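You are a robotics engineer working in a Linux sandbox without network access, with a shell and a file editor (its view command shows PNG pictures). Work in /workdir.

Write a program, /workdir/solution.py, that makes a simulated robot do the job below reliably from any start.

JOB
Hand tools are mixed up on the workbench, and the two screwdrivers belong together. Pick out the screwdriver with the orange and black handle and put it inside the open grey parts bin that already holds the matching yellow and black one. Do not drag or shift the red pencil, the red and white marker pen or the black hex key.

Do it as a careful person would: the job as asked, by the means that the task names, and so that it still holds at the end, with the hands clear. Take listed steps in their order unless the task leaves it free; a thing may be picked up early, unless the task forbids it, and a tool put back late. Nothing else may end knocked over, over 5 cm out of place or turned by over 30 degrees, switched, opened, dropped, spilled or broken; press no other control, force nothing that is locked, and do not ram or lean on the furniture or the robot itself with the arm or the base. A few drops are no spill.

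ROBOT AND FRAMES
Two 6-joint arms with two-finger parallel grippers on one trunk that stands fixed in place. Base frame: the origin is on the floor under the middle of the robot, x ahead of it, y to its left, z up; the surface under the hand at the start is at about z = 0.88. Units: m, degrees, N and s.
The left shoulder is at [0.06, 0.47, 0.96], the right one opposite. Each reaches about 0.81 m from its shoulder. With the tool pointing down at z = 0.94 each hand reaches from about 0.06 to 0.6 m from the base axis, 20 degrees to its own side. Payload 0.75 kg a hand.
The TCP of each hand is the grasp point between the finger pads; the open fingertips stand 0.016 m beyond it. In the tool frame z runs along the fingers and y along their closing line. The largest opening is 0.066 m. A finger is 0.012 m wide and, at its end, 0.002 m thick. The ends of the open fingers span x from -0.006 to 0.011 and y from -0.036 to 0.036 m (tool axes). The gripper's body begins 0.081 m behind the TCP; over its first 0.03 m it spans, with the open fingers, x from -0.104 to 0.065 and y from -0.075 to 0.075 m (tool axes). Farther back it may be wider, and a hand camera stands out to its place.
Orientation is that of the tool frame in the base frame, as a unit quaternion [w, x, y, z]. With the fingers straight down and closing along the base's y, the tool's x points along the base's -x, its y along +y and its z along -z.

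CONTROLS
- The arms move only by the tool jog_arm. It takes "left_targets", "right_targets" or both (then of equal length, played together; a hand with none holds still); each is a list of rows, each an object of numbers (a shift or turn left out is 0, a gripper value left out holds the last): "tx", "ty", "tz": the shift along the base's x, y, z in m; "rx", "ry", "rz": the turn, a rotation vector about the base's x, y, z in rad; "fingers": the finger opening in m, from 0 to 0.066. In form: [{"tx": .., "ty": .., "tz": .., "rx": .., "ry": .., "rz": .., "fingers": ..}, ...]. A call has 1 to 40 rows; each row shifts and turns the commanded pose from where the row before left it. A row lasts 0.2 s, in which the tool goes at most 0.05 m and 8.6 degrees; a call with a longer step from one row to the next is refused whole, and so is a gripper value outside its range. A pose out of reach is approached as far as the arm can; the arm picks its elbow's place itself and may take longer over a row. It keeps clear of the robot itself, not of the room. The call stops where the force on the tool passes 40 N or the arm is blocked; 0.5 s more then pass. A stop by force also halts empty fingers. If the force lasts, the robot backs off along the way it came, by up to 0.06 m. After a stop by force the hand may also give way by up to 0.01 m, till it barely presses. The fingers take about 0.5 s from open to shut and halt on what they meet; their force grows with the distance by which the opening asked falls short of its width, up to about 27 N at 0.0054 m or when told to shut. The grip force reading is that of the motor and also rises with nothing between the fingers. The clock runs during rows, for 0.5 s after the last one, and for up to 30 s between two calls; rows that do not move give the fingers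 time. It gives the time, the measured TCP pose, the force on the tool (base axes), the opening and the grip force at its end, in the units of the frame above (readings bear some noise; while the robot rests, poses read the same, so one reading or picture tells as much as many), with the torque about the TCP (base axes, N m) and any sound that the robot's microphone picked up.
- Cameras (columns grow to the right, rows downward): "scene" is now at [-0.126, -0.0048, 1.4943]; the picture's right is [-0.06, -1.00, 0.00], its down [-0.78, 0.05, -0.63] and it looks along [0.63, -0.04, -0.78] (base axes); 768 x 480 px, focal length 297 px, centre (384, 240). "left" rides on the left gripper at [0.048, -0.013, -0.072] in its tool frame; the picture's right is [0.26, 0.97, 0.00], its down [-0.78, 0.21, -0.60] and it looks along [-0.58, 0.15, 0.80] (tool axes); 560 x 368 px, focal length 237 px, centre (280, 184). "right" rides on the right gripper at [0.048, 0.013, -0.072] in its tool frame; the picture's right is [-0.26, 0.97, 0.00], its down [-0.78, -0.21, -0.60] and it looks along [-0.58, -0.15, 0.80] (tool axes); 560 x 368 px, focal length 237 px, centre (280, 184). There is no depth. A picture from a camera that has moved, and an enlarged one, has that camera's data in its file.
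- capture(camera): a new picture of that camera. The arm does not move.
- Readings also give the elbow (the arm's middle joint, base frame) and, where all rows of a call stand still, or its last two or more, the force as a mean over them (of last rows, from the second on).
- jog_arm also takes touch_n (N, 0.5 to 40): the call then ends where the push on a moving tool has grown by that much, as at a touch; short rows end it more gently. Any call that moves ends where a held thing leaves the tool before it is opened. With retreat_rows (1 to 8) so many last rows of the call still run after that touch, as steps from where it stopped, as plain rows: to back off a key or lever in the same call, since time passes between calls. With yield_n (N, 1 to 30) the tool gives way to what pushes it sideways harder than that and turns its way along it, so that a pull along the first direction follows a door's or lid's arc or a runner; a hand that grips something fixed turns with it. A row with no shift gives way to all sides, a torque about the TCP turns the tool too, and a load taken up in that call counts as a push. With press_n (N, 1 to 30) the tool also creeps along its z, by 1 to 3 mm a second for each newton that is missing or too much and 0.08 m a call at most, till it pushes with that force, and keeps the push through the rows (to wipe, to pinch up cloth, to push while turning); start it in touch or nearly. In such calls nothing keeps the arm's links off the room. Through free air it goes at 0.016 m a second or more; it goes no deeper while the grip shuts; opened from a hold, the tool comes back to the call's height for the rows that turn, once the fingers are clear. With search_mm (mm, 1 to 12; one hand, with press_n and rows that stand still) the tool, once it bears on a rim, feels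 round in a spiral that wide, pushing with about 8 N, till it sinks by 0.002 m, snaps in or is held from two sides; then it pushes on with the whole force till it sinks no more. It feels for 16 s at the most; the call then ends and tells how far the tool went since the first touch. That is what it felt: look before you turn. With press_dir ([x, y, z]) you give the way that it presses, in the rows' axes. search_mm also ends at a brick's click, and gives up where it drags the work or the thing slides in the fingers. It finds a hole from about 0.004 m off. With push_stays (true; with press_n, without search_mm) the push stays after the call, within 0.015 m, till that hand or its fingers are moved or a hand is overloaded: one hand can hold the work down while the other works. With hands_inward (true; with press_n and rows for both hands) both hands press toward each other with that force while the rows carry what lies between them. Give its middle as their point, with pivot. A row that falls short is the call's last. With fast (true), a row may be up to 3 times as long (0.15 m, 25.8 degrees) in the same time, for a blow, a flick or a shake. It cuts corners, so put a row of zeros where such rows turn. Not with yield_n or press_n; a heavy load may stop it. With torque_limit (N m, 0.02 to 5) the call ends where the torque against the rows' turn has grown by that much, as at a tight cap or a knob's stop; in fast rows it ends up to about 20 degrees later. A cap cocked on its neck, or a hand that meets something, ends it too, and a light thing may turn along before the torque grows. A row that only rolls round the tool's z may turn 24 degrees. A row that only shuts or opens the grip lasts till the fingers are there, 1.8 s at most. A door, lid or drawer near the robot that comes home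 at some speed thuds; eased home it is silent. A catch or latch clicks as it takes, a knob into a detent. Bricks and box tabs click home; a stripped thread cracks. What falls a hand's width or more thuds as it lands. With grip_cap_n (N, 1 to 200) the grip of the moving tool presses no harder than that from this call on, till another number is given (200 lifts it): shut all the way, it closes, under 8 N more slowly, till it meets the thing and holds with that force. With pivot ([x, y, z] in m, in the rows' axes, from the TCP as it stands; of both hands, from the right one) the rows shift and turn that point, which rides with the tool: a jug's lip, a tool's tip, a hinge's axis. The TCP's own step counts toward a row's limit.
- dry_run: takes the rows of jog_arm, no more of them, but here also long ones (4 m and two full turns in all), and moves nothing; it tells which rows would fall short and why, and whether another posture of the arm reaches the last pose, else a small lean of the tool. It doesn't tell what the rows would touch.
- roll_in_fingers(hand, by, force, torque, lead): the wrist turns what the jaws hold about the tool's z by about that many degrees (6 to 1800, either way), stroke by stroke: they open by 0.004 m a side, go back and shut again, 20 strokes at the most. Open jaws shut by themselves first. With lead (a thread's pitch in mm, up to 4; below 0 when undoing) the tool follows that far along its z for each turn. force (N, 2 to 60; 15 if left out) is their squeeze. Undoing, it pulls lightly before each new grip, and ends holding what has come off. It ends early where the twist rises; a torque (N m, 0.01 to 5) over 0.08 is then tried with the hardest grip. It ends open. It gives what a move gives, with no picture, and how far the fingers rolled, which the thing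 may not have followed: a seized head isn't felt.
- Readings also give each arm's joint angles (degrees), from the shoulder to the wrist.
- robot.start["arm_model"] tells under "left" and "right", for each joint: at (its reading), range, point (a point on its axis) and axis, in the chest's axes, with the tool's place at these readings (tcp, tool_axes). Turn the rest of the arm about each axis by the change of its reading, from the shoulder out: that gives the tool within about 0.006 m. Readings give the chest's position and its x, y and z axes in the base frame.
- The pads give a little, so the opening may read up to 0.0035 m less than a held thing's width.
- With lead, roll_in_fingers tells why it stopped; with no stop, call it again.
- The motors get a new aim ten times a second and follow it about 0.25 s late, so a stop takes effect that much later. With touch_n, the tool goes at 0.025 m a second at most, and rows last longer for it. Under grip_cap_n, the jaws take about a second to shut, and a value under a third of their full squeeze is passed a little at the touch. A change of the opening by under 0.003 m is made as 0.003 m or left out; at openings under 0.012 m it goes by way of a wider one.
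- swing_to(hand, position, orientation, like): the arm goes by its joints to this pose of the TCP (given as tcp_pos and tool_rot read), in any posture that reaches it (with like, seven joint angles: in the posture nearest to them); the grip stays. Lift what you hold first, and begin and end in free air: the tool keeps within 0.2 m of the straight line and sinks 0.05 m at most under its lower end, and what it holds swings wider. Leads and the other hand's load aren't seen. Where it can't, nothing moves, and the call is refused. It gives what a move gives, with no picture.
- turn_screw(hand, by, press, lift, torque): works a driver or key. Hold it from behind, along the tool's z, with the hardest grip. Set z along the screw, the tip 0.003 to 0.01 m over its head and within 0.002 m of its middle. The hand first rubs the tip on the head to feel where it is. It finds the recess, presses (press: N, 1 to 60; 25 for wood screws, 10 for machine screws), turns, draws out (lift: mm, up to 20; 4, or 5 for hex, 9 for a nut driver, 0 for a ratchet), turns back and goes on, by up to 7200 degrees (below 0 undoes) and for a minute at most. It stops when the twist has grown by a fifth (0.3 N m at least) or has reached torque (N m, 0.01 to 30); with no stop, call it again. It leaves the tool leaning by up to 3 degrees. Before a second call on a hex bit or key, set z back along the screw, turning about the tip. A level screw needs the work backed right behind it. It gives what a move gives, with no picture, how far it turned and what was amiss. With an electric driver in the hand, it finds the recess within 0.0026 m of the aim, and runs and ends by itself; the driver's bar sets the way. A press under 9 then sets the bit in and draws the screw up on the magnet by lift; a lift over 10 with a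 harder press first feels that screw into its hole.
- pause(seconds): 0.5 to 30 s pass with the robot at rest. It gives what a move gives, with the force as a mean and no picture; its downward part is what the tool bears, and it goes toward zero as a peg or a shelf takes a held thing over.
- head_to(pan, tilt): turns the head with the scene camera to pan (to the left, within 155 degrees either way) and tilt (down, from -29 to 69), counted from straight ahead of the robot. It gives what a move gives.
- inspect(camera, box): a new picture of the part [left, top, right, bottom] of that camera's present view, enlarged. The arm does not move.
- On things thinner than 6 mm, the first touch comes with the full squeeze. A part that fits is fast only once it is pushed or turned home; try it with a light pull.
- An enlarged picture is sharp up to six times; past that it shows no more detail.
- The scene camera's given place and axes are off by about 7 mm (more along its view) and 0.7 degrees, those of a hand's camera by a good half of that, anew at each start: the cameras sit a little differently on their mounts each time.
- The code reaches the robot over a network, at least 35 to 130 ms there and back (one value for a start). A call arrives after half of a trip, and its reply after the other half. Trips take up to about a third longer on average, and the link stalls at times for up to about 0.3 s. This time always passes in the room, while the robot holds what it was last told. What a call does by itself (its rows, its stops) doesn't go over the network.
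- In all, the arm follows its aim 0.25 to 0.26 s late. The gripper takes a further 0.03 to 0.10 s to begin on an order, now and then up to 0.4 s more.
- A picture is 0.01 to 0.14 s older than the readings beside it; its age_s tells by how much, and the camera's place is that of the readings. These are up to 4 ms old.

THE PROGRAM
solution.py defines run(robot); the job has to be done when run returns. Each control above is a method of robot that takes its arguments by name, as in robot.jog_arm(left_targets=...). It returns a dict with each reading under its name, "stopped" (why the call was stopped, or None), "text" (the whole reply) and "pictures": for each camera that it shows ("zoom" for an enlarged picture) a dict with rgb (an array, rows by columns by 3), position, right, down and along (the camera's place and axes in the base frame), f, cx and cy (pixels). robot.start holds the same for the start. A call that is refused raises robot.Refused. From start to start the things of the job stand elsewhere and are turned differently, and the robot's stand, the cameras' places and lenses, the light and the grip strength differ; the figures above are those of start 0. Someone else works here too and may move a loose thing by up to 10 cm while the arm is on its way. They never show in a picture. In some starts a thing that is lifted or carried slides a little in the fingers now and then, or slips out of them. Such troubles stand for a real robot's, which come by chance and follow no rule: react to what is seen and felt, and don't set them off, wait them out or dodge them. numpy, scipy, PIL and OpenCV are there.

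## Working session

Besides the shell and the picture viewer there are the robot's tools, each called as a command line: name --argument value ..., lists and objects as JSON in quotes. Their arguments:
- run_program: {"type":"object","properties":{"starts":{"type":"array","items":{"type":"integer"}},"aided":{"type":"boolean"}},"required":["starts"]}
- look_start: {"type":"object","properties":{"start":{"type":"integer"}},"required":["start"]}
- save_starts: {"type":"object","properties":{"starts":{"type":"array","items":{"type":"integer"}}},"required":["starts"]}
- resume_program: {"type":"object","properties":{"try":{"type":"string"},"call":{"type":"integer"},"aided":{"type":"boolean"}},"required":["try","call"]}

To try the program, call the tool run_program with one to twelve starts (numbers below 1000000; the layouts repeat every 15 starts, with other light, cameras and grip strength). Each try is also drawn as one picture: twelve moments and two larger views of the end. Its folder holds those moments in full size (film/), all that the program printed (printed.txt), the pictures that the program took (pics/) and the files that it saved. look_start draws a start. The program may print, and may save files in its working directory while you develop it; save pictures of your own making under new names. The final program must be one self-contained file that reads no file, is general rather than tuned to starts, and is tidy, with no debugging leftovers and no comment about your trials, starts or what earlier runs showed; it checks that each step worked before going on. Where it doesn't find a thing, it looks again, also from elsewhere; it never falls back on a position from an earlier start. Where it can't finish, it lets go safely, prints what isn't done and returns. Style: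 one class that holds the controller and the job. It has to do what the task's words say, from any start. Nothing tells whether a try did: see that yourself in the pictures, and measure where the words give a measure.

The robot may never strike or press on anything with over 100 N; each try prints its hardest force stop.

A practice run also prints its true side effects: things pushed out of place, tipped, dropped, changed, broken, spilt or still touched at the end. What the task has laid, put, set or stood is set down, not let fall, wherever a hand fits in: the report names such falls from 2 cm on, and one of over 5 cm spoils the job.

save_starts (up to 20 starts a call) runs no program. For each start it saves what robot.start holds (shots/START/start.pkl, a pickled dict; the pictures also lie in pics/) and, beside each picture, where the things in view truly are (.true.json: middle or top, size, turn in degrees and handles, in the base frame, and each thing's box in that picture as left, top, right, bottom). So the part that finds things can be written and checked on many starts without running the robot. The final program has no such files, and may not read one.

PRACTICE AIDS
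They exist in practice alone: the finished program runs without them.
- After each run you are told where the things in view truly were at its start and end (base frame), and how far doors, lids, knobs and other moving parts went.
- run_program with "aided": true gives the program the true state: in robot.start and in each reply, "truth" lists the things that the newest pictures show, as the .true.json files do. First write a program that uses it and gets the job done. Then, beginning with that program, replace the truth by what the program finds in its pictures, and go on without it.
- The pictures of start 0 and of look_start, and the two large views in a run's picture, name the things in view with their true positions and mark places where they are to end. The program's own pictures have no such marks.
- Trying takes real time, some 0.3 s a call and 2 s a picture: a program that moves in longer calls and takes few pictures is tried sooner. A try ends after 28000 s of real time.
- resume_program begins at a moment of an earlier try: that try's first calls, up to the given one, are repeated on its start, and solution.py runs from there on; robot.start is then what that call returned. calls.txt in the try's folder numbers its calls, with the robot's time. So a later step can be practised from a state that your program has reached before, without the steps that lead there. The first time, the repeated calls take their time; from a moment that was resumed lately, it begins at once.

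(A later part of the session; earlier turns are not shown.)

View /workdir/dev/o.png

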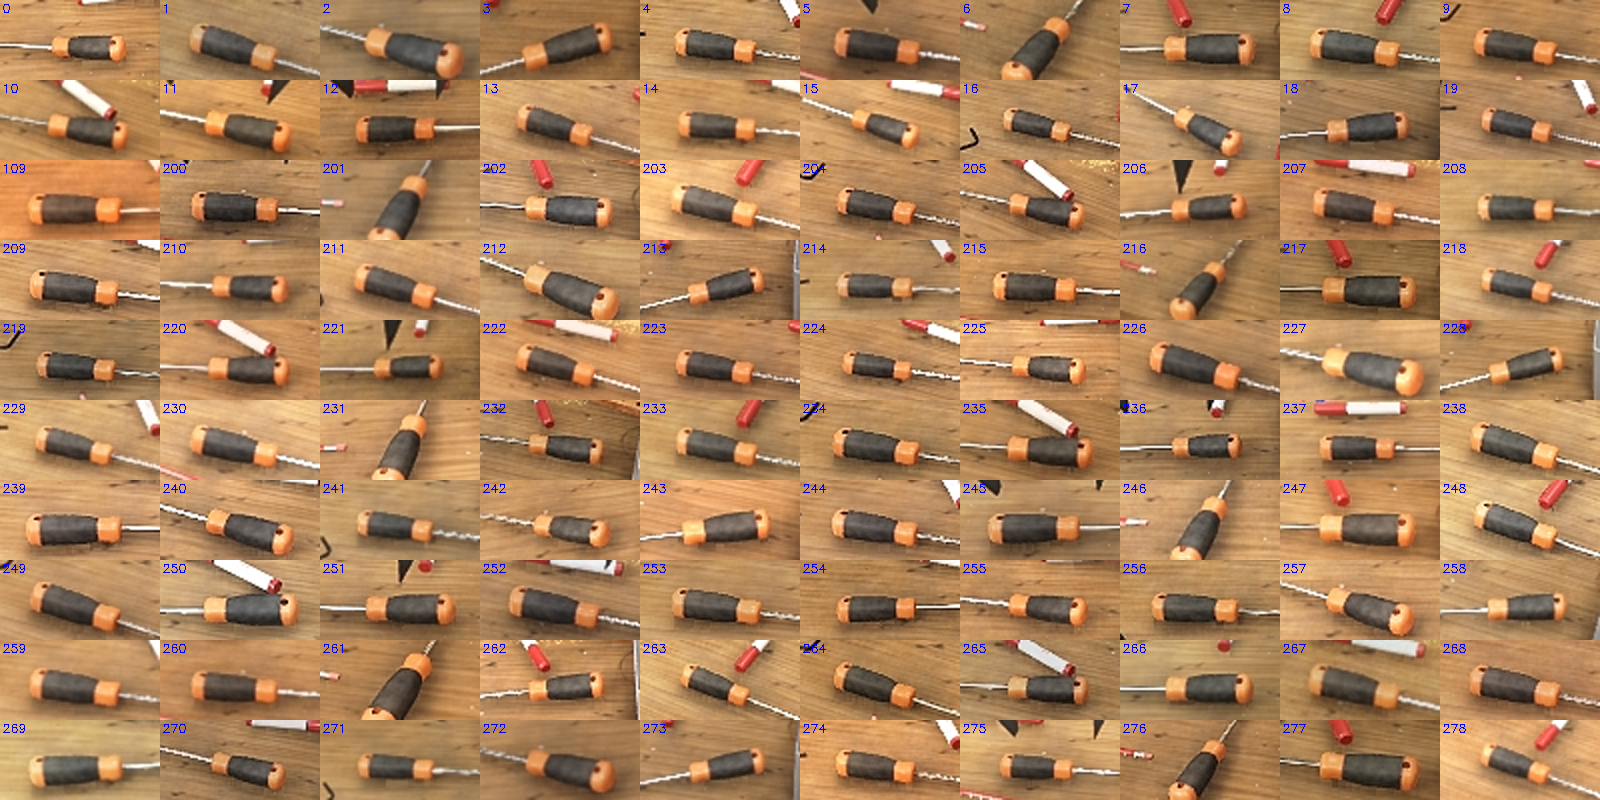

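```bash
cd /workdir && cat src/main.py
```

```text
"""Put the orange and black screwdriver into the grey parts bin that holds the yellow one.

The screwdriver lies on the left, and only the right hand can stand upright in the bin and so
lay it down there. The left hand therefore picks it up and passes it to the right one. Every
approach is steered by fitting outline models of the fingers, the screwdriver and the bin to the
pictures, since the hands are not quite where their readings put them.

Poses are 4 x 4 matrices, lengths are in metres and angles in degrees unless said otherwise.
"""
from functools import partial
from itertools import product

import cv2
import numpy as np
from numpy.linalg import inv, norm
from scipy.spatial.transform import Rotation

HANDS = ('left', 'right')
SHOULDER = {'left': np.array((0.06, 0.47, 0.96)), 'right': np.array((0.06, -0.47, 0.96))}
PARK = {'left': (0.28, 0.50, 1.15), 'right': (0.30, -0.47, 1.16)}
BENCH = 0.88
WIDE_OPEN = 0.066
EMPTY = 0.015               # fingers closer than this hold nothing
REACH = 0.56                # shoulder to wrist, with the elbow still well bent
MOST_LEAN = 30
ATTEMPTS = 8

# The outline of one finger as its camera sees it, in the tool frame, from the finger's inner face.
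FINGER = np.array([(0.0208, 0.0331, -0.05), (0.0085, 0, 0.016), (-0.0016, -0.0002, 0.016), (-0.0241, 0.0058, -0.05)])

# The screwdriver's frame: x runs along it toward the tip, from the middle of the handle.
BUTT, CAP_END, NECK_START, SHAFT_START, TIP = -0.06, -0.0422, 0.0172, 0.043, 0.144
PROFILE = np.array([
    (-0.06, 0.0), (-0.0597, 0.005), (-0.0578, 0.0125), (-0.054, 0.0152), (-0.048, 0.0163), (-0.01, 0.0157),
    (0.005, 0.0147), (0.015, 0.0125), (0.023, 0.0125), (0.03, 0.0131), (0.038, 0.0127), (0.0412, 0.0112),
    (0.0425, 0.007)])
AXIS_HEIGHT = 0.0153
WAIST_GRIP, REAR_GRIP, REAR_PITCH = 0.02, -0.021, 15
CAP, GRIP, NECK, CAP_RING, NECK_RING, SHAFT, POINT = range(7)

# The bin's frame: on the bench under its middle, y from the low front wall to the back wall.
BIN_HALF = np.array((0.075, 0.118))
BIN_RIM, BIN_LIP, BIN_FLOOR = 0.125, 0.0655, 0.004
BIN_POST = np.array([(0.0626, -0.1178, BIN_RIM), (0.0635, -0.1155, BIN_LIP)])       # edges beside the open front
BIN_LABEL = np.array([(0.0532, -0.1168, 0.058), (0.0532, -0.1168, 0.033),
                      (-0.0532, -0.1168, 0.033), (-0.0532, -0.1168, 0.058)])


# ---------------------------------------------------------------- poses

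def frame(position=(0, 0, 0), rotation=None):
    pose = np.eye(4)
    pose[:3, 3] = position
    if rotation is not None:
        pose[:3, :3] = rotation.as_matrix()
    return pose


def turn(axis, degrees):
    return frame(rotation=Rotation.from_euler(axis, degrees, degrees=True))


def nudged(pose, step):
    """The pose after a shift and a rotation vector (radians) in its own axes."""
    return pose @ frame(step[:3], Rotation.from_rotvec(step[3:]))


def drawn_back(tool, distance):
    return tool @ frame((0, 0, -distance))


def carry(pose, points):
    return np.asarray(points, float) @ pose[:3, :3].T + pose[:3, 3]


def unit(vectors):
    return vectors / np.maximum(norm(vectors, axis=-1, keepdims=True), 1e-12)


def line(a, b, count):
    share = (np.arange(count)[:, None] + 0.5) / count
    return np.asarray(a) * (1 - share) + np.asarray(b) * share


def wrap(radians):
    return (radians + np.pi) % (2 * np.pi) - np.pi


def turn_between(a, b):
    """The rotation vector, in radians about the base's axes, that turns a into b."""
    return Rotation.from_matrix(b[:3, :3] @ a[:3, :3].T).as_rotvec()


def apart(a, b):
    return norm(a[:3, 3] - b[:3, 3])


def levelled(pose, height):
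    """The pose with the same place and heading, standing level at the given height."""
    return frame((*pose[:2, 3], height)) @ turn('z', np.degrees(np.arctan2(pose[1, 0], pose[0, 0])))


def spread_of(millimetres, degrees):
    return np.r_[np.broadcast_to(millimetres, 3) / 1000, np.radians(np.broadcast_to(degrees, 3))]


def grasp_at(along, pitch, sink):
    """The tool in the screwdriver's frame: camera toward the butt, fingers leaning toward the tip by
    pitch, and the grasp point beyond the screwdriver's axis by sink."""
    return frame((along, 0, 0)) @ turn('y', 180 - pitch) @ frame((0, 0, sink))


def over_bin(forward, height, pitch):
    """The tool in the bin's frame: camera toward the front, fingers leaning toward the back by pitch."""
    return frame((-0.007, -forward, height)) @ turn('z', 90) @ turn('y', 180 - pitch)


# ---------------------------------------------------------------- reach and clearance

def wrist_of(hand, tool):
    return carry(tool, (0, 0, -0.2)) - SHOULDER[hand]


def posture(hand, tool):
    """Place, lean, the arm's bearing and the wrist's twist against it (radians)."""
    lean = unit(np.cross((0, 0, -1), tool[:3, 2])) * np.arccos(np.clip(-tool[2, 2], -1, 1))
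    ahead = Rotation.from_rotvec(-lean).apply(-tool[:3, 0])
    wrist = wrist_of(hand, tool)
    bearing = np.arctan2(wrist[1], wrist[0])
    return np.r_[tool[:3, 3], lean, bearing, wrap(np.arctan2(ahead[1], ahead[0]) - bearing)]


def comfortable(hand, tool, reach=REACH):
    """Whether the arm takes this pose well inside its joints' ranges."""
    wrist = wrist_of(hand, tool)
    if not 0.22 < norm(wrist) < reach:
        return False
    upward = unit(np.cross(wrist, np.cross((0, 0, 1), wrist)))
    forearm = unit(wrist / 2 - upward * np.sqrt(0.303 ** 2 - norm(wrist / 2) ** 2))
    bend = np.degrees(np.arccos(forearm @ tool[:3, 2]))
    return 24 < bend < 118 and abs(posture(hand, tool)[7]) < np.radians(160)


def within_reach(hand, tool):
    """The pose, with the wrist leaning toward the shoulder as far as the arm's length asks."""
    axis = unit(np.cross(wrist_of(hand, tool), (0, 0, 1))) @ tool[:3, :3]
    for _ in range(40):
        if norm(wrist_of(hand, tool)) < REACH:
            break
        tool = nudged(tool, np.r_[0, 0, 0, axis * np.radians(1)])
    return tool


def route(hand, poses, pace=0.03):
    """Short steps through the poses that never wind the wrist past its stop."""
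    steps = []
    for start, goal in zip(poses, poses[1:]):
        if steps and np.allclose(start, goal):
            continue
        a, b = posture(hand, start), posture(hand, goal)
        turning = norm(np.r_[(b - a)[3:6], (b - a)[6:].sum()])
        for p in np.linspace(a, b, int(max(apart(start, goal) / pace, turning / 0.12)) + 2)[1:]:
            steps.append(frame(p[:3], Rotation.from_rotvec(p[3:6]) * Rotation.from_euler('yz', (np.pi, p[6] + p[7]))))
    return steps


def block(*ranges):
    return np.array(list(product(*(np.linspace(a, b, int(np.ceil((b - a) / 0.014)) + 1) for a, b in ranges))))


RAIL = np.vstack([block((-0.02, 0.02), (-0.075, 0.075), (-0.1, -0.075)),
                  block((-0.035, 0.035), (-0.075, 0.075), (-0.104, -0.1))])
HAND_BODY = np.vstack([RAIL,
                       block((0.045, 0.067), (-0.025, 0.025), (-0.096, -0.072)),
                       block((-0.115, -0.06), (-0.023, 0.023), (-0.14, -0.1)),
                       block((-0.04, 0.04), (-0.04, 0.04), (-0.23, -0.11))])
DRIVER_BODY = np.vstack([block((BUTT, SHAFT_START), (-0.016, 0.016), (-0.016, 0.016)),
                         block((SHAFT_START, TIP), (0, 0), (0, 0))])


def hand_points(opening):
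    tip = block((-0.002, 0.0085), (0, 0.002), (0.016, 0.016))
    root = np.array(list(product((-0.028, 0.028), (0.004, 0.028), (-0.05,))))
    finger = np.vstack([np.linspace(tip, root, 6).reshape(-1, 3), root - (0, 0, 0.015)]) + (0, opening / 2, 0)
    return np.vstack([HAND_BODY, finger, finger * (1, -1, 1)])


def clearance(bin_pose, poses, points):
    """The least distance from the bin of these points, carried through the poses."""
    local = np.vstack([carry(inv(bin_pose) @ pose, points) for pose in poses])
    beyond = np.column_stack([np.abs(local[:, :2]) - BIN_HALF, local[:, 2] - BIN_RIM])
    return (norm(np.maximum(beyond, 0), axis=1) + np.minimum(beyond.max(1), 0)).min()


# ---------------------------------------------------------------- outline models
# A model gives, for an eye in its own frame, points on its visible edges, the direction out of
# the thing there, the expected step in (redness, brightness) from outside to inside, and a label.

def handle_mesh():
    counts = (2, 4, 3, 3, 18, 7, 5, 4, 3, 4, 2, 2)
    rings = np.concatenate([line(a, b, count) for a, b, count in zip(PROFILE, PROFILE[1:], counts)])
    along, angle = np.meshgrid(rings[:, 0], np.radians(np.arange(0, 361, 9)), indexing='ij')
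    squareness = np.interp(along, (CAP_END, 0.03), (0.035, 0.023))
    radius = rings[:, 1:] * (1 + squareness * (1 - np.cos(4 * angle)))
    points = np.dstack([along, radius * np.cos(angle), radius * np.sin(angle)])
    return points, unit(np.cross(np.gradient(points, axis=1), np.gradient(points, axis=0)))


def bin_faces():
    def ring(x, y, z):
        half = np.array([(x - 0.007, -y, z), (x, 0.0048 - y, z), (x, y - 0.004, z), (x - 0.004, y, z)])
        return np.vstack([half, half[::-1] * (-1, 1, 1)])

    foot, top = ring(0.0708, 0.1149, 0.0015), ring(0.0741, 0.1178, BIN_RIM)
    lip = foot + (top - foot) * BIN_LIP / BIN_RIM
    walls = [np.array([foot[k], foot[k + 1], top[k + 1], top[k]]) for k in range(7)]
    return walls + [np.array([foot[7], foot[0], lip[0], lip[7]]), foot]


HANDLE, HANDLE_NORMALS = handle_mesh()
BIN_FACES = bin_faces()


def crossings(level, *fields):
    """The fields' values where the level changes its sign from one row to the next."""
    i, j = np.nonzero((level[:-1] < 0) != (level[1:] < 0))
    share = (level[i, j] / (level[i, j] - level[i + 1, j]))[:, None]
    return [field[i, j] * (1 - share) + field[i + 1, j] * share for field in fields]


def straight_edges(eye, ends, inner, spacing):
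    """Points on these edges that the eye sees spacing radians apart, and the directions away from inner."""
    parts = []
    for a, b in ends:
        count = int(norm(unit(a - eye) - unit(b - eye)) / spacing + 0.3)
        mix = line((1 / norm(a - eye), 0), (0, 1 / norm(b - eye)), count)
        points = mix @ (a, b) / mix.sum(1)[:, None]
        normals = unit(np.cross(b - a, points - eye))
        parts.append((points, normals * np.sign(np.sum(normals * (points - inner), 1))[:, None]))
    return np.concatenate(parts, 1)


def around(eye, corners, spacing):
    return straight_edges(eye, zip(corners, np.roll(corners, -1, 0)), corners.mean(0), spacing)


def unlabelled(*parts):
    """A model from pairs of edges and their colour step."""
    points, normals = np.concatenate([edges for edges, _ in parts], 1)
    steps = np.concatenate([np.tile(step, (edges.shape[1], 1)) for edges, step in parts])
    return points, normals, steps, np.zeros(len(points), int)


def driver_edges(eye, hidden=()):
    facing = np.sum(HANDLE_NORMALS * unit(eye - HANDLE), -1)
    points, normals = np.concatenate([crossings(facing, HANDLE, HANDLE_NORMALS),
                                      crossings(facing.T, HANDLE.swapaxes(0, 1), HANDLE_NORMALS.swapaxes(0, 1))], 1)
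    keep = np.abs(points[:, :1] - (CAP_END, NECK_START)).min(1) > 0.0015
    parts = [(points[keep], normals[keep], np.searchsorted((CAP_END, NECK_START), points[keep, 0]))]
    for label, along, way in (CAP_RING, CAP_END, 1), (NECK_RING, NECK_START, -1):
        points, normals = crossings(HANDLE[..., 0] - along, HANDLE, HANDLE_NORMALS)
        keep = np.sum(normals * unit(eye - points), -1) > 0.25
        across = unit(np.cross(np.cross(normals, (1, 0, 0)), points - eye))
        parts.append((points[keep], (across * np.sign(across[:, :1]) * way)[keep], [label] * keep.sum()))
    axis = line((SHAFT_START + 0.005, 0, 0), (TIP - 0.008, 0, 0), 16)
    side = unit(np.cross((1, 0, 0), axis - eye))
    parts += [(axis + way * 0.0021 * side, way * side, [SHAFT] * len(axis)) for way in (1, -1)]
    ahead = unit(np.cross(side[-1], eye - (TIP, 0, 0)))
    parts.append(([(TIP, 0, 0)] * 4, [ahead * np.sign(ahead[0])] * 4, [POINT] * 4))
    points, normals, labels = (np.concatenate(column) for column in zip(*parts))
    rays = points[:, None] + unit(eye - points)[:, None] * np.arange(0.004, 0.1, 0.004)[:, None]
    girth = np.interp(rays[..., 0], *PROFILE.T, left=0, right=0)
    keep = np.all(norm(rays[..., 1:], axis=-1) > girth - 0.0008, 1) & ~np.isin(labels, hidden)
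    labels = labels[keep].astype(int)
    steps = np.array([(6, 0), (-3, -1), (6, 0), (3, 0), (3, 0), (-5, 0), (-3, -1)])
    return points[keep], normals[keep], steps[labels], labels


def bin_edges(eye):
    spacing = 0.005 / norm(eye)
    points, normals = edges = np.concatenate([around(eye, face, spacing) for face in BIN_FACES[:-1]], 1)
    keep = np.ones(len(points), bool)
    for face, margin in product(BIN_FACES, (0.0003, 0.004)):
        rays = face - eye
        sides = np.cross(rays, np.roll(rays, -1, 0))
        keep &= np.any((points + margin * normals - eye) @ sides.T * np.sign(sides[0] @ rays[2]) <= 0, 1)
    if eye[1] > -BIN_HALF[1] - 0.007:
        return unlabelled((edges[:, keep], (-6, 0)))
    # The front takes on the colour of the wood, so the opening and the label stand in for its upright edges.
    keep &= (np.abs(points[:, 2] - BIN_RIM / 2) > 0.48 * BIN_RIM) | (points[:, 1] > 0)
    posts = straight_edges(eye, (BIN_POST, BIN_POST * (-1, 1, 1)), (0, -BIN_HALF[1], BIN_RIM), spacing)
    return unlabelled((edges[:, keep], (-6, 0)), (posts, (-6, 0)), (around(eye, BIN_LABEL, spacing), (0, 2)))


def finger_edges(eye, opening):
    parts = []
    for side in 1, -1:
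        outer, tip_a, tip_b, inner = corners = (FINGER + (0, opening / 2, 0)) * (1, side, 1)
        ends = (tip_a, (tip_a + outer) / 2), (tip_a, tip_b), (tip_b, 0.85 * inner + 0.15 * tip_b)
        parts.append((straight_edges(eye, ends, corners.mean(0), 0.014), (0, -1.5)))
    return unlabelled(*parts)


# ---------------------------------------------------------------- pictures

def make_view(picture):
    """A picture as logarithmic colour ratios, which differences make blind to light and colour cast."""
    axes = np.column_stack([picture[key] for key in ('right', 'down', 'along')])
    light = np.log(picture['rgb'].astype(np.float32) + 12)
    return {'pose': frame(picture['position'], Rotation.from_matrix(axes)),
            'f': picture['f'],
            'centre': np.array((picture['cx'], picture['cy'])) - 0.5,
            'rgb': np.ascontiguousarray(picture['rgb'], np.uint8),
            'tone': np.dstack([light[..., 0] - light[..., 1], light.mean(2)]),
            'yellowness': light[..., 1] - light[..., 2],
            'clear': np.ones(light.shape[:2], np.float32)}


def pixels(view, local):
    return view['centre'] + view['f'] * local[..., :2] / np.maximum(local[..., 2:], 1e-3)


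def project(view, points):
    return pixels(view, carry(inv(view['pose']), points))


def sample(image, at):
    at = np.clip(at, -9, 9999).astype(np.float32)
    return cv2.remap(image, at[..., 0], at[..., 1], cv2.INTER_LINEAR)


def blank_out(view, points):
< truncated lines 334-692 >
... + 10) + 0.1 * max(pitch, 0) + 1.5 * flip
                      for pitch, flip in product(range(-40, 31, 10), (0, 1))})
        points, options = hand_points(0.052), []
        for way, roll in product(costs, (0, -8, 8, -16, 16, -24, 24)):
            hand, pitch, flip = way
            along = REAR_GRIP if hand == 'right' else WAIST_GRIP + 0.0004 * max(pitch + 10, 0)
            grasp = grasp_at(along, pitch, -0.0055 - 0.0003 * abs(roll)) @ turn('z', 180 * flip)
            tool = driver @ turn('x', roll) @ grasp
            if comfortable(hand, tool) and comfortable(hand, drawn_back(tool, 0.05), REACH + 0.015):
                room = clearance(self.bin, [drawn_back(tool, back) for back in (0, 0.05, 0.1)], points)
                stretch = max(norm(wrist_of(hand, tool)) - 0.52, 0)
                cost = costs[way] + 0.012 * roll ** 2 + 500 * max(0.022 - room, 0) + 60 * stretch
                if room > 0.003:
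                    options.append((cost + 4 * max(tried.count(way) - 1, 0), way, roll, grasp))
        if not options:
            raise RuntimeError('the screwdriver lies where no hand can take it')
        _, way, roll, grasp = min(options, key=lambda option: option[0])
        self.tried.append((driver, way))
        return way[0], roll, grasp

    def close_in(self, hand, driver, grasp, distances, sink):
        """Bring the hand along its fingers to the grasp, looking and correcting at each distance."""
        for distance in distances:
            for _ in range(3):
                self.steer(hand, within_reach(hand, drawn_back(driver @ grasp, distance)), tries=2, sink=sink)
                seen = self.track_driver(hand, driver, spread_of(4, 2))[0]
                if apart(seen, driver) > 0.015:
                    raise RuntimeError('the screwdriver moved')
                driver = seen
                off = (inv(self.tool[hand]) @ driver @ grasp)[:3, 3] - (0, 0, distance)
                if np.all(np.abs(off) < np.array((0.004, 0.0025, 0.004)) + 0.1 * distance):
                    break
            else:
                if np.any(np.abs(off[:2]) > 0.007 + 0.1 * distance) or abs(off[2]) > 0.008 + 0.2 * distance:
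                    raise RuntimeError(f'the {hand} hand does not get to the screwdriver')
        return driver

    def grip(self, hand, grasp):
        opening = min(self.opening[hand], WIDE_OPEN)
        self.set_fingers(hand, 0)
        if not 0.019 < self.opening[hand] < 0.039:
            self.set_fingers(hand, opening)
            raise RuntimeError(f'the {hand} hand did not get hold of the handle')
        self.held = {hand: inv(grasp)}

    def pick_up(self, driver):
        """Take the screwdriver off the bench. Returns the hand that holds it."""
        hand, roll, grasp = self.plan_grasp(driver)
        rolled = turn('x', roll) @ grasp
        hover = within_reach(hand, drawn_back(driver @ rolled, 0.1))
        self.move(hand, within_reach(hand, frame((0, 0, 0.09)) @ hover), hover, opening=WIDE_OPEN)
        self.way_back[hand] = [hover]
        seen, view = self.track_driver(hand, driver, spread_of(12, (2, 4, 4)))
        if apart(seen, driver) > 0.035:
            raise RuntimeError('the screwdriver moved')
        free = free_beside(view, seen, grasp[0, 3])
        least = 0.037 if hand == 'left' else 0.042
        self.set_fingers(hand, np.clip(2 * (free - 0.01), least, 0.054 - 0.0004 * abs(roll)))
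        if free < least / 2 + 0.008:
            grasp, rolled = drawn_back(grasp, 0.004), drawn_back(rolled, 0.004)
        self.close_in(hand, seen, rolled, (0.05, 0.022, 0), sink=0.006)
        # Take off the arm's push, so that the shutting fingers don't scrape over the bench.
        lag = (self.tool[hand] - self.command[hand])[:3, 3]
        self.move(hand, frame((*lag[:2], max(lag[2] + 0.004, 0))) @ self.command[hand])
        self.grip(hand, grasp)
        self.taken_at = self.tool[hand]
        self.move(hand, frame((0, 0, 0.065)) @ self.tool[hand], pace=0.015)
        self.way_back[hand] = []
        self.check_hold(hand)
        return hand

    # ---- passing it on

    def lean_in_bin(self):
        """How far the right hand has to lean toward its shoulder to reach down into the bin."""
        for pitch in range(MOST_LEAN):
            if comfortable('right', self.bin @ over_bin(0.063, BIN_RIM - 0.075, pitch), REACH + 0.004):
                return pitch
        return MOST_LEAN

    def plan_handover(self):
        """Where the screwdriver is offered, as the left and as the right hand face it."""
        grasp = grasp_at(REAR_GRIP, REAR_PITCH + min(self.lean_in_bin(), 9), -0.009)
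        between = 90 + 0.7 * max(np.degrees(np.arcsin(self.held['left'][2, 0])), 0)
        points, options = hand_points(0.056), []
        for height, aside, heading, roll in product((0.1, 0.12, 0.15), np.arange(0.15, 0.25, 0.015), (-20, -10, 0, 10),
                                                    (42, 50, 58)):
            offer = frame(self.bin[:3, 3] + (-0.1, aside, height)) @ turn('z', heading) @ turn('x', roll)
            if comfortable('right', offer @ grasp, REACH - 0.01):
                room = min(clearance(self.bin, [offer], DRIVER_BODY),
                           clearance(self.bin, [drawn_back(offer @ grasp, back) for back in (0, 0.06)], points))
                options.append((0.3 * height - min(room, 0.035) - 0.1 * room, offer))
        if not options:
            raise RuntimeError('there is no place that both hands reach')
        offer = min(options, key=lambda option: option[0])[1]
        return offer @ turn('x', -between), offer, grasp

    def present(self, offer):
        """Turn the screwdriver over the bare spot where it lay and carry it to the offer, as low over the bench
        as the bin allows."""
        start, goal = self.command['left'], offer @ inv(self.held['left'])
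        points = np.vstack([hand_points(0.03), carry(self.held['left'], DRIVER_BODY)])
        enough = min(clearance(self.bin, [start], points) - 0.002, 0.03)
        for rise, aside in product((0, 0.1), (0, 0.04, 0.08, 0.12)):
            clear = frame((0, aside, rise)) @ start
            turned = frame((clear - goal)[:3, 3]) @ goal
            over = frame((0, max(aside, 0.03), clear[2, 3] - goal[2, 3])) @ goal
            way = [frame((0, 0, rise)) @ start, clear, turned, over, goal]
            if clearance(self.bin, route('left', [start] + way[:-1]), points) > enough:
                break
        self.move('left', *way)
        self.steer('left', goal, tries=2, tolerance=0.004)
        self.check_hold('left')

    def hand_over(self):
        self.check_bin()
        left_offer, offer, grasp = self.plan_handover()
        self.present(left_offer)
        driver = self.tool['left'] @ self.held['left'] @ inv(left_offer) @ offer
        far = drawn_back(driver @ grasp, 0.12)
        gate = frame((-0.03, -0.16, 0.08)) @ far
        self.move('right', gate, far, opening=0.056)
        self.way_back['right'] = [frame((0, 0, 0.02)) @ far, gate]
        driver = self.track_driver('right', driver, spread_of(14, (2, 5, 5)))[0]
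        self.close_in('right', driver, grasp, (0.06, 0.028, 0), sink=0.012)
        self.grip('right', grasp)
        self.way_back['right'] = []
        self.way_back['left'] = [frame((0, 0, 0.015)) @ drawn_back(self.tool['left'], 0.05),
                                 frame((0, 0, 0.02)) @ drawn_back(self.tool['left'], 0.11)]
        self.set_fingers('left', 0.058)
        self.park('left')
        self.check_hold('right')

    # ---- laying it in the bin

    def level_pitch(self):
        """The pitch of the right hand's fingers at which the screwdriver in them is level."""
        return np.degrees(np.arcsin(self.held['right'][2, 0]))

    def pose_in_bin(self, bin_pose, forward, height, pitch):
        """The right tool's pose that holds the screwdriver lengthwise over the bin's middle line, moved
        toward the front by forward, with the grasp point at this height and the fingers pitched so."""
        skew = np.degrees(np.arcsin(self.held['right'][1, 0]))
        tool = over_bin(0, height, pitch) @ turn('z', np.clip(skew, -8, 8))
        ends = carry(tool @ self.held['right'], [(BUTT, 0, 0), (TIP, 0, 0)])
        return bin_pose @ frame((0, -forward - ends[:, 1].mean(), 0)) @ tool

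    def hover(self, bin_pose, forward):
        """A pose over the bin's rim that is upright enough for the camera to see past the handle."""
        droop = max(self.level_pitch() - 17, 0)
        height = BIN_RIM + 0.055 + (TIP - REAR_GRIP) * np.sin(np.radians(droop))
        return within_reach('right', self.pose_in_bin(bin_pose, forward, height, self.level_pitch() - droop))

    def carry_over_bin(self):
        """Bring the screwdriver over the bin. Returns the bin's pose as the right hand's camera sees it."""
        above = frame((0, 0, 0.015)) @ self.hover(self.bin, 0.065)
        lifted = frame((0, 0, above[2, 3] + 0.005 - self.command['right'][2, 3])) @ self.command['right']
        self.move('right', within_reach('right', lifted), above)
        for forward in 0.065, 0.11, 0.16:
            self.steer('right', self.hover(self.bin, forward), tries=1, tolerance=0.004)
            seen = fit_bin(self.check_hold('right'), self.bin, spread_of(12, 3))
            if seen is not None:
                return seen
        raise RuntimeError('the right camera does not show the bin where it was')

    def lay_in_bin(self):
        def refined(spread):
            seen = fit_bin(self.check_hold('right'), bin_pose, spread)
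            return bin_pose if seen is None else seen

        bin_pose = self.carry_over_bin()
        self.steer('right', self.hover(bin_pose, 0.04), tries=1, tolerance=0.004)
        bin_pose = refined(spread_of(4, 1.5))
        way_back = self.way_back['right'] = [self.hover(bin_pose, 0.04)]

        # The tip goes down first, since the gripper's rail meets the rim before the handle is on the floor.
        pitch = max(self.lean_in_bin(), self.level_pitch() - 16)
        entry = self.pose_in_bin(bin_pose, 0.025, BIN_RIM - 0.015, (pitch + self.level_pitch()) / 2)
        way_back.insert(0, within_reach('right', entry))
        self.steer('right', way_back[0], tries=2)
        bin_pose = refined(spread_of(3, 1))
        pitch = max(self.lean_in_bin(), self.level_pitch() - 16)
        lowest = BIN_RIM + 0.002 - carry(turn('y', 180 - pitch), RAIL)[:, 2].min()
        self.steer('right', within_reach('right', self.pose_in_bin(bin_pose, 0.002, BIN_LIP + 0.032, pitch + 2)))
        way_back.insert(0, frame((0, 0, 0.01)) @ self.tool['right'])
        self.steer('right', self.pose_in_bin(bin_pose, 0, lowest + 0.012, pitch), tries=2)
        self.steer('right', self.pose_in_bin(bin_pose, 0, lowest, pitch), tries=2, sink=0.003)

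        self.check_hold('right')
        ends = carry(inv(bin_pose) @ self.tool['right'] @ self.held['right'], [(BUTT, 0, 0), (TIP, 0, 0)])
        if np.any((np.abs(ends[:, 1]) > BIN_HALF[1] - 0.009) & (ends[:, 2] > (BIN_LIP + 0.006, 0.03))):
            raise RuntimeError('the screwdriver caught on the bin')
        self.let_go('right')
        self.move('right', *self.way_back.pop('right'))

    def let_go(self, hand):
        """Open by degrees, so that the handle slides down the fingers."""
        del self.held[hand]
        width = self.opening[hand]
        for more in 0.004, 0.008, 0.014:
            self.set_fingers(hand, min(width + more, WIDE_OPEN))

    def lies_in_bin(self):
        """Look down into the bin with the right hand's camera."""
        for forward in 0.13, 0.08:
            lookout = within_reach('right', self.bin @ over_bin(forward, BIN_RIM + 0.075, 8))
            self.move('right', lookout, opening=WIDE_OPEN)
            view = self.look('right')
            bin_pose = fit_bin(view, self.bin, spread_of(12, 3))
            if bin_pose is None:
                continue
            for heading, x in product((90, -90), (0, -0.035, 0.025)):
                middle = bin_pose @ frame((x, 0, BIN_FLOOR + AXIS_HEIGHT)) @ turn('z', heading)
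                driver = fit_driver(view, middle @ frame((-(BUTT + TIP) / 2, 0, 0)), spread_of((8, 12, 5), (5, 6, 8)),
                                    pitches=(0, -6), hidden=(SHAFT,))[0]
                if driver is not None and is_orange(view, driver):
                    ends = carry(inv(bin_pose) @ driver, [(BUTT, 0, 0), (TIP, 0, 0)])
                    return bool(np.all(np.abs(ends[:, :2]) < BIN_HALF + 0.01) and ends[:, 2].max() < BIN_RIM - 0.02)
        return False

    # ---- the whole job

    def set_down(self, hand):
        """Lay the screwdriver on the bench: the left hand where it took it, the right one before the bin."""
        tool = self.taken_at
        if hand == 'right':
            tool = self.pose_in_bin(self.bin, 0.32, AXIS_HEIGHT + 0.006, min(self.level_pitch(), 30))
        way = self.way_back.pop(hand, [])
        last = way[-1] if way else self.command[hand]
        if apart(last, tool) > 0.08:
            way += [within_reach(hand, frame((0, 0, BENCH + 0.2 - pose[2, 3])) @ pose) for pose in (last, tool)]
        self.move(hand, *way, frame((0, 0, 0.05)) @ tool)
        self.steer(hand, tool, sink=0.004)
        self.way_back[hand] = [drawn_back(tool, 0.08)]
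        self.let_go(hand)

    def clear_hands(self):
        """Put down whatever is held and take the arms out of the head's view."""
        for hand in ('left', 'right') if 'right' in self.held else ('right', 'left'):
            for _ in range(3):
                try:
                    if hand in self.held:
                        self.set_down(hand)
                    if self.opening[hand] < 0.036:
                        self.set_fingers(hand, 0.044)
                    self.park(hand)
                    break
                except (RuntimeError, self.robot.Refused) as trouble:
                    print(f'While clearing the {hand} hand: {trouble}.')

    def attempt(self):
        driver = self.survey()
        if driver is None:
            if self.lies_in_bin():
                return
            self.park('right')
            driver = self.search_from_above()
        if self.pick_up(driver) == 'left':
            self.hand_over()
        self.lay_in_bin()
        if not self.lies_in_bin():
            raise RuntimeError('the screwdriver is not seen lying in the bin')

    def run(self):
        for hand in HANDS:
            self.calibrate(hand)
        for _ in range(ATTEMPTS):
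            self.clear_hands()
            try:
                self.attempt()
            except (RuntimeError, self.robot.Refused) as trouble:
                print(f'Setback: {trouble}.')
            else:
                self.clear_hands()
                print('Done: the orange screwdriver lies in the bin.')
                return
        self.clear_hands()
        print('Not done: the orange screwdriver is not known to lie in the bin.')


def run(robot):
    ScrewdriverJob(robot).run()
```

```bash
cd /workdir && cat dev/tguess.py dev/tguess2.py dev/ed.py dev/show.py dev/sumrun.py src/debug.py dev/build.py
```

```text
import sys,glob,json,pickle,importlib; sys.path.insert(0,'/workdir/src')
import os; os.environ['OPENBLAS_NUM_THREADS']='1'
import main as M, numpy as np, collections, cv2
from multiprocessing import Pool
cv2.setNumThreads(1)
def items():
    out=[]
    for d in sorted(glob.glob('/workdir/shots/*'),key=lambda p:int(p.split('/')[-1])):
        out.append(d)
    return out
def load(d,cam='scene'):
    st=pickle.load(open(d+'/start.pkl','rb')); v=M.make_view(st['pictures'][cam])
    T=json.load(open(d+'/pics/000_scene.true.json')); T=T if isinstance(T,list) else T['things']
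    c=[t for t in T if t['name'].startswith('cross')][0]; b=[t for t in T if t['name'].startswith('tuning')][0]
    u=np.array(c['centre'])-c['handles'][0]; hd=np.degrees(np.arctan2(u[1],u[0]))
    return v,M.frame(c['centre'])@M.turn('z',hd)@M.frame((-.042,0,0)),M.frame((*b['centre'][:2],.88))
def work(d):
    v,D,B=load(d)
    G=M.driver_guesses(v); mid=D@M.frame((-.009,0,0))
    r=[k for k,g in enumerate(G) if M.apart(g,mid)<.035 and abs(g[:3,0]@D[:3,0])>.95]
    GB=M.bin_guesses(v); rb=[k for k,g in enumerate(GB) if M.apart(g,B)<.06]
    q=M.best_fit(v,M.bin_edges,GB[rb[0]],M.spread_of((22, 22, 5), (0.5, 0.5, 6)),170)[1] if rb else 0
    return d.split('/')[-1],r[0] if r else -1,rb[0] if rb else -1,q
if __name__=='__main__':
    A=Pool(2).map(work,items())
    print(len(A),collections.Counter(a[1] for a in A),collections.Counter(a[2] for a in A),np.sort([a[3] for a in A])[:6].round(2))
    print([a for a in A if a[1]!=0 or a[2]!=0 or a[3]<.8])
import sys; sys.path.insert(0,'/workdir/dev')
from tguess import *
np.set_printoptions(suppress=True,precision=2,linewidth=200)
R=[];ims=[];W=[]
for d in items():
    v,D,B=load(d)
    # locate by dark blob near truth
    p,seen,m=M.align(v,M.driver_edges,D,M.spread_of((12,12,1),(1,1,3)),0)
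    def at(x,y=0,z=.012): return M.project(v,M.carry(p,[(x,y,z)]))[None]
    def tone(a): return np.r_[M.sample(v['tone'],a)[0,0],M.sample(v['yellowness'],a)[0,0]]
    wood=np.median([tone(at(x,y,-.015)) for x in (-.05,-.02,.01,.04) for y in (-.04,.04)],0)
    R.append(np.r_[wood,tone(at(-.051))-wood,tone(at(.029))-wood,tone(at(-.012))-wood,len(m)/len(seen)]); W.append(d.split('/')[-1])
    c=at(0)[0,0].astype(int); ims.append(cv2.resize(v['rgb'][c[1]-20:c[1]+20,c[0]-40:c[0]+40],None,fx=2,fy=2,interpolation=cv2.INTER_CUBIC))
R=np.array(R); print('wood(red,lum,yel) cap neck grip q')
for p in 0,5,50,95,100: print(p,np.percentile(R,p,axis=0))
for w in '0','109','242','278','203': print(w,R[W.index(w)])
for i,w in zip(ims,W): cv2.putText(i,w,(2,12),0,.4,(0,0,255),1)
cv2.imwrite('dev/o.png',np.vstack([np.hstack(ims[k:k+10]) for k in range(0,100,10)])[...,::-1])
class Ed:
    def __init__(s,p='/workdir/src/main.py'): s.p=p; s.s=open(p).read()
    def __call__(s,a,b,n=1):
        assert s.s.count(a)==n, (a, s.s.count(a))
        s.s=s.s.replace(a,b)
    def between(s,a,b,new):
        i=s.s.index(a); j=s.s.index(b,i); s.s=s.s[:i]+new+s.s[j:]
    def save(s): open(s.p,'w').write(s.s)
import sys, pickle, numpy as np, cv2
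sys.path.insert(0, '/workdir/src')
import main as M
def load(run): return pickle.load(open(f'/workdir/runs/{run}/fits.pkl', 'rb'))
def view_of(f):
    h, w = f['rgb'].shape[:2]
    v = M.make_view(dict(rgb=f['rgb'], position=f['cam'][:3, 3], right=f['cam'][:3, 0], down=f['cam'][:3, 1], along=f['cam'][:3, 2], f=f['f'], cx=f['centre'][0] + .5, cy=f['centre'][1] + .5))
    v['clear'] = np.unpackbits(f['clear'])[:h * w].reshape(h, w).astype(np.float32)
    return v
def draw(v, model, pose, prior=None, scale=2, crop=True, mask=False):
    im = v['rgb'].copy()
    if mask: im[v['clear'] < .5] = im[v['clear'] < .5] // 2 + np.uint8((0, 0, 70))
    im = cv2.resize(im, None, fx=scale, fy=scale, interpolation=cv2.INTER_CUBIC)
    def pts(p):
        P = model((M.inv(p) @ v['pose'])[:3, 3])[0]
        return (M.project(v, M.carry(p, P)) + .5) * scale - .5
    if prior is not None:
        for q in pts(prior): cv2.circle(im, tuple(int(round(a)) for a in q), 1, (60, 120, 255), -1)
    miss, st, _, seen, lab = M.snap(v, model, pose, 3)
    Q = pts(pose)
    for q, m, s, e in zip(Q, miss, st, seen):
        cv2.circle(im, tuple(int(round(a)) for a in q), 1, (0, 255, 0) if s > .3 and abs(m) < 2.5 else (255, 0, 0) if e else (150, 150, 150), -1)
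    if crop:
        H, W = im.shape[:2]; c = np.clip(Q, 0, (W, H)); c = (c.min(0) + c.max(0)) / 2
        w, h = 640, 480; x = int(np.clip(c[0] - w / 2, 0, W - w)); y = int(np.clip(c[1] - h / 2, 0, H - h)); im = im[y:y + h, x:x + w]
    return im
def sheet(ims, names, out, cols=2):
    h = max(i.shape[0] for i in ims); w = max(i.shape[1] for i in ims)
    S = np.zeros((h * -(-len(ims) // cols), w * cols, 3), np.uint8)
    for k, (i, n) in enumerate(zip(ims, names)):
        i = i.copy(); cv2.putText(i, str(n), (5, 18), 0, .55, (255, 255, 0), 2)
        S[k // cols * h:k // cols * h + i.shape[0], k % cols * w:k % cols * w + i.shape[1]] = i
    cv2.imwrite(out, S[..., ::-1])
if __name__ == '__main__':
    ims, names = [], []
    for a in sys.argv[1:]:
        run, ks = a.split(':'); F = load(run)
        for k in ks.split(','):
            f = F[int(k)]; isb = f['name'].startswith('bin')
            ims.append(draw(view_of(f), M.bin_edges if isb else M.partial(M.driver_edges, **f.get('kw', {})), f['pose'], f['prior'], scale=640 / f['rgb'].shape[1] if isb else 2, crop=not isb)); names.append(f'{run}:{k}')
    sheet(ims, names, '/workdir/dev/o.png', 2 if len(ims) < 5 else 3)
import sys,glob,re
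for d in sorted(glob.glob('/workdir/runs/%s*/out.txt'%sys.argv[1]),key=lambda p:(p.split('/')[-2][:3],int(re.findall(r'start(\d+)',p)[0]))):
    L=open(d).read().split('\n'); print('==',d.split('/')[-2])
    for i,l in enumerate(L):
        prev=lambda pat:next((x for x in L[:i][::-1] if re.search(pat,x)),'')
        nxt=lambda pat:next((x for x in L[i:] if re.search(pat,x)),'')
        if l.startswith('grip'):
            p=prev('^   [lr] '); a=nxt('-> along')
            print('  ',l[:10],re.search(r'err.*j6 \d+',p).group(0), re.search(r'gap \S+',L[i+2]).group(0) if 'gap' in L[i+2] else '', a[4:], (re.sub(r'\s+',' ',prev('pitch.*flip')[4:22])+prev('free')[2:]) if 'left' in l else '')
        if l.startswith('let_go right'): print('  ',l[13:],re.search(r'err.*elb \d+',prev('^   r ')).group(0))
        if l.startswith('>>') and 'Done' not in l: print('  ',l[:110],'t',prev('^   [lr] ').split()[1])
    F=[max(abs(float(x)) for x in [sum(float(y)**2 for y in m.split())**.5]) for m in re.findall(r'F \[([^\]]*)\]','\n'.join(L))]
    print('   maxF %.0f'%max(F), L[-2][:40])


# ================= practice instrumentation =================
import builtins, pickle, time, traceback, os
np.set_printoptions(suppress=True, linewidth=200)
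_OUT = None; _JOB = None; _FITS = []
def log(*a): builtins.print(*a, file=_OUT, flush=True)
def _print(*a): builtins.print(*a); log('>>', *a)
_make_view = make_view
def make_view(p):
    v = _make_view(p); v['rgb'] = p['rgb']; return v
_align = align
def align(view, model, pose, spread, seed=0):
    t = time.process_time(); r = _align(view, model, pose, spread, seed); d = inv(pose) @ r[0]
    name = getattr(model, 'func', model).__name__[:6]
    if _OUT:
        log('   fit#%d' % len(_FITS), name, (d[:3, 3] * 1e3).round(1), np.degrees(Rotation.from_matrix(d[:3, :3]).as_rotvec()).round(1), '%d/%d' % (len(r[2]), len(r[1])),
            ' '.join('%d/%d' % ((r[2] == k).sum(), (r[1] == k).sum()) for k in range(7)) if name == 'driver' else '')
        _FITS.append(dict(name=name, seed=seed, kw=getattr(model, 'keywords', {}), rgb=view['rgb'], cam=view['pose'], f=view['f'], centre=view['centre'], clear=np.packbits(view['clear'] > 0.5), prior=pose, spread=spread, pose=r[0], truth=_JOB and _JOB.truth, tool=_JOB and dict(_JOB.tool)))
    return r
_free = free_beside
def free_beside(*a):
    r = _free(*a); log('   free', round(r, 3)); return r
class Debug(ScrewdriverJob):
    truth = None
    def note(self, reply):
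        self.truth = reply.get('truth', self.truth); self.reply = reply
        return super().note(reply)
    def real(self):
        if not self.truth: return ''
        T = {a['name'][:5]: a for a in self.truth}
        if 'cross' not in T: return ''
        c = np.array(T['cross']['centre']); u = unit(c - T['cross']['handles'][0]); b = np.array(T['tunin']['centre']) if 'tunin' in T else np.zeros(3)
        return 'SD %s hd %.0f el %.0f | rel bin %s' % (c, np.degrees(np.arctan2(u[1], u[0])), np.degrees(np.arcsin(u[2])), (c - b)[:2].round(3))
    def move(self, hand, *goals, **k):
        try: super().move(hand, *goals, **k)
        finally:
            r = self.reply
            log('  ', hand[0], r['t'], goals[-1][:3, 3].round(3), 'err', ((self.tool[hand] - goals[-1])[:3, 3] * 1e3).round(0), 'F', np.round(r[hand + '_force']), 'gap', r[hand + '_finger_gap'], 'elb %.0f j6 %.0f' % (r[hand + '_joint angles'][3], r[hand + '_joint angles'][5]), self.real() if self.held else '', r['stopped'] or '')
def _wrap(name):
    f = getattr(ScrewdriverJob, name)
    def g(self, *a, **k):
        log(name, *[x for x in a if isinstance(x, str)], self.real())
        r = f(self, *a, **k)
        if name == 'survey': log(' ->', None if r is None else (carry(r, (0.042, 0, 0)).round(3), round(np.degrees(np.arctan2(r[1, 0], r[0, 0])))), self.bin[:3, 3].round(3))
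        if name == 'plan_grasp': log(' ->', r[0], 'roll', r[1], 'pitch %.0f' % np.degrees(np.arcsin(r[2][0, 2])), r[2][:3, 3].round(3), 'flip', r[2][0, 0] > 0)
        if name == 'plan_handover': log(' ->', (r[1][:3, 3] - self.bin[:3, 3]).round(3), Rotation.from_matrix(r[1][:3, :3]).as_euler('ZYX', degrees=True).round())
        if name == 'check_hold':
            h = self.held[a[0]]; s = -h[0, 3] / h[0, 0]; log(' -> along %.1f' % (s * 1e3), (carry(h, (s, 0, 0))[1:] * 1e3).round(1), 'pitch %.1f yaw %.1f' % (np.degrees(np.arcsin(h[2, 0])), np.degrees(np.arcsin(h[1, 0]))))
        if name == 'lies_in_bin': log(' ->', r)
        return r
    setattr(Debug, name, g)
for _n in 'survey plan_grasp plan_handover check_hold lies_in_bin close_in grip present lay_in_bin let_go clear_hands set_down search_from_above'.split(): _wrap(_n)
def run(robot):
    global _OUT, _JOB, print
    _OUT = open('out.txt', 'w'); print = _print; _FITS.clear()
    _JOB = Debug(robot)
    try: _JOB.run()
    except Exception: print(traceback.format_exc())
    finally: pickle.dump(_FITS, open('fits.pkl', 'wb'))
"""usage: build.py layout=fault ...   -> practice solution.py with injected faults"""
import sys,json,glob
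plan={}
for a in sys.argv[1:]:
    s,n=a.split('=')
    T=json.load(open(glob.glob(f'/workdir/shots/{int(s)%15}/pics/*scene.true.json')[0])); T=T if isinstance(T,list) else T.get('things',T)
    c=[t for t in T if t['name'].startswith('cross')][0]; m=[t for t in T if t['name'].startswith('marker')][0]
    plan[tuple(c['centre'][:2]+m['centre'][:2])]=n
src=open('/workdir/src/main.py').read()+open('/workdir/src/debug.py').read()
src+='''
PLAN=%r
_Debug=Debug
class Debug(_Debug):
    fault=None
    def __init__(self,robot):
        super().__init__(robot)
        T={a['name'][:5]:a for a in self.truth}; key=np.r_[T['cross']['centre'][:2],T['marke']['centre'][:2]]
        for k,n in PLAN.items():
            if norm(key-k)<0.004: self.fault=n
        print('fault',self.fault)
    def hit(self,n):
        if self.fault==n: self.fault=None; log('!! inject',n); return True
    def drop(self,hand):
        self.robot.jog_arm(**{hand+'_targets':[{'fingers':0.05},{},{}]}); self.note(self.robot.jog_arm(**{hand+'_targets':[{'fingers':0.0},{},{},{}]}))
    def survey(self):
        r=super().survey(); return None if self.hit('blind') else r
    def present(self,o):
        super().present(o)
        if self.hit('drop_offer'): self.drop('left')
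    def grip(self,hand,g):
        if hand=='right' and self.hit('fail_right'): raise RuntimeError('injected')
        super().grip(hand,g)
    def lay_in_bin(self):
        self.n=0
        if self.hit('drop_right'): self.drop('right')
        super().lay_in_bin()
    def check_hold(self,hand):
        v=super().check_hold(hand)
        if hand=='right' and hasattr(self,'n'):
            self.n+=1
            if self.n==2 and self.hit('drop_hover'): self.drop('right')
            if self.n==2 and self.hit('fail_hover'): raise RuntimeError('injected')
            if self.n==3 and self.hit('drop_entry'): self.drop('right')
            if self.n==4 and self.hit('fail_low'): raise RuntimeError('injected')
        return v
'''%plan
open('/workdir/solution.py','w').write(src)
```

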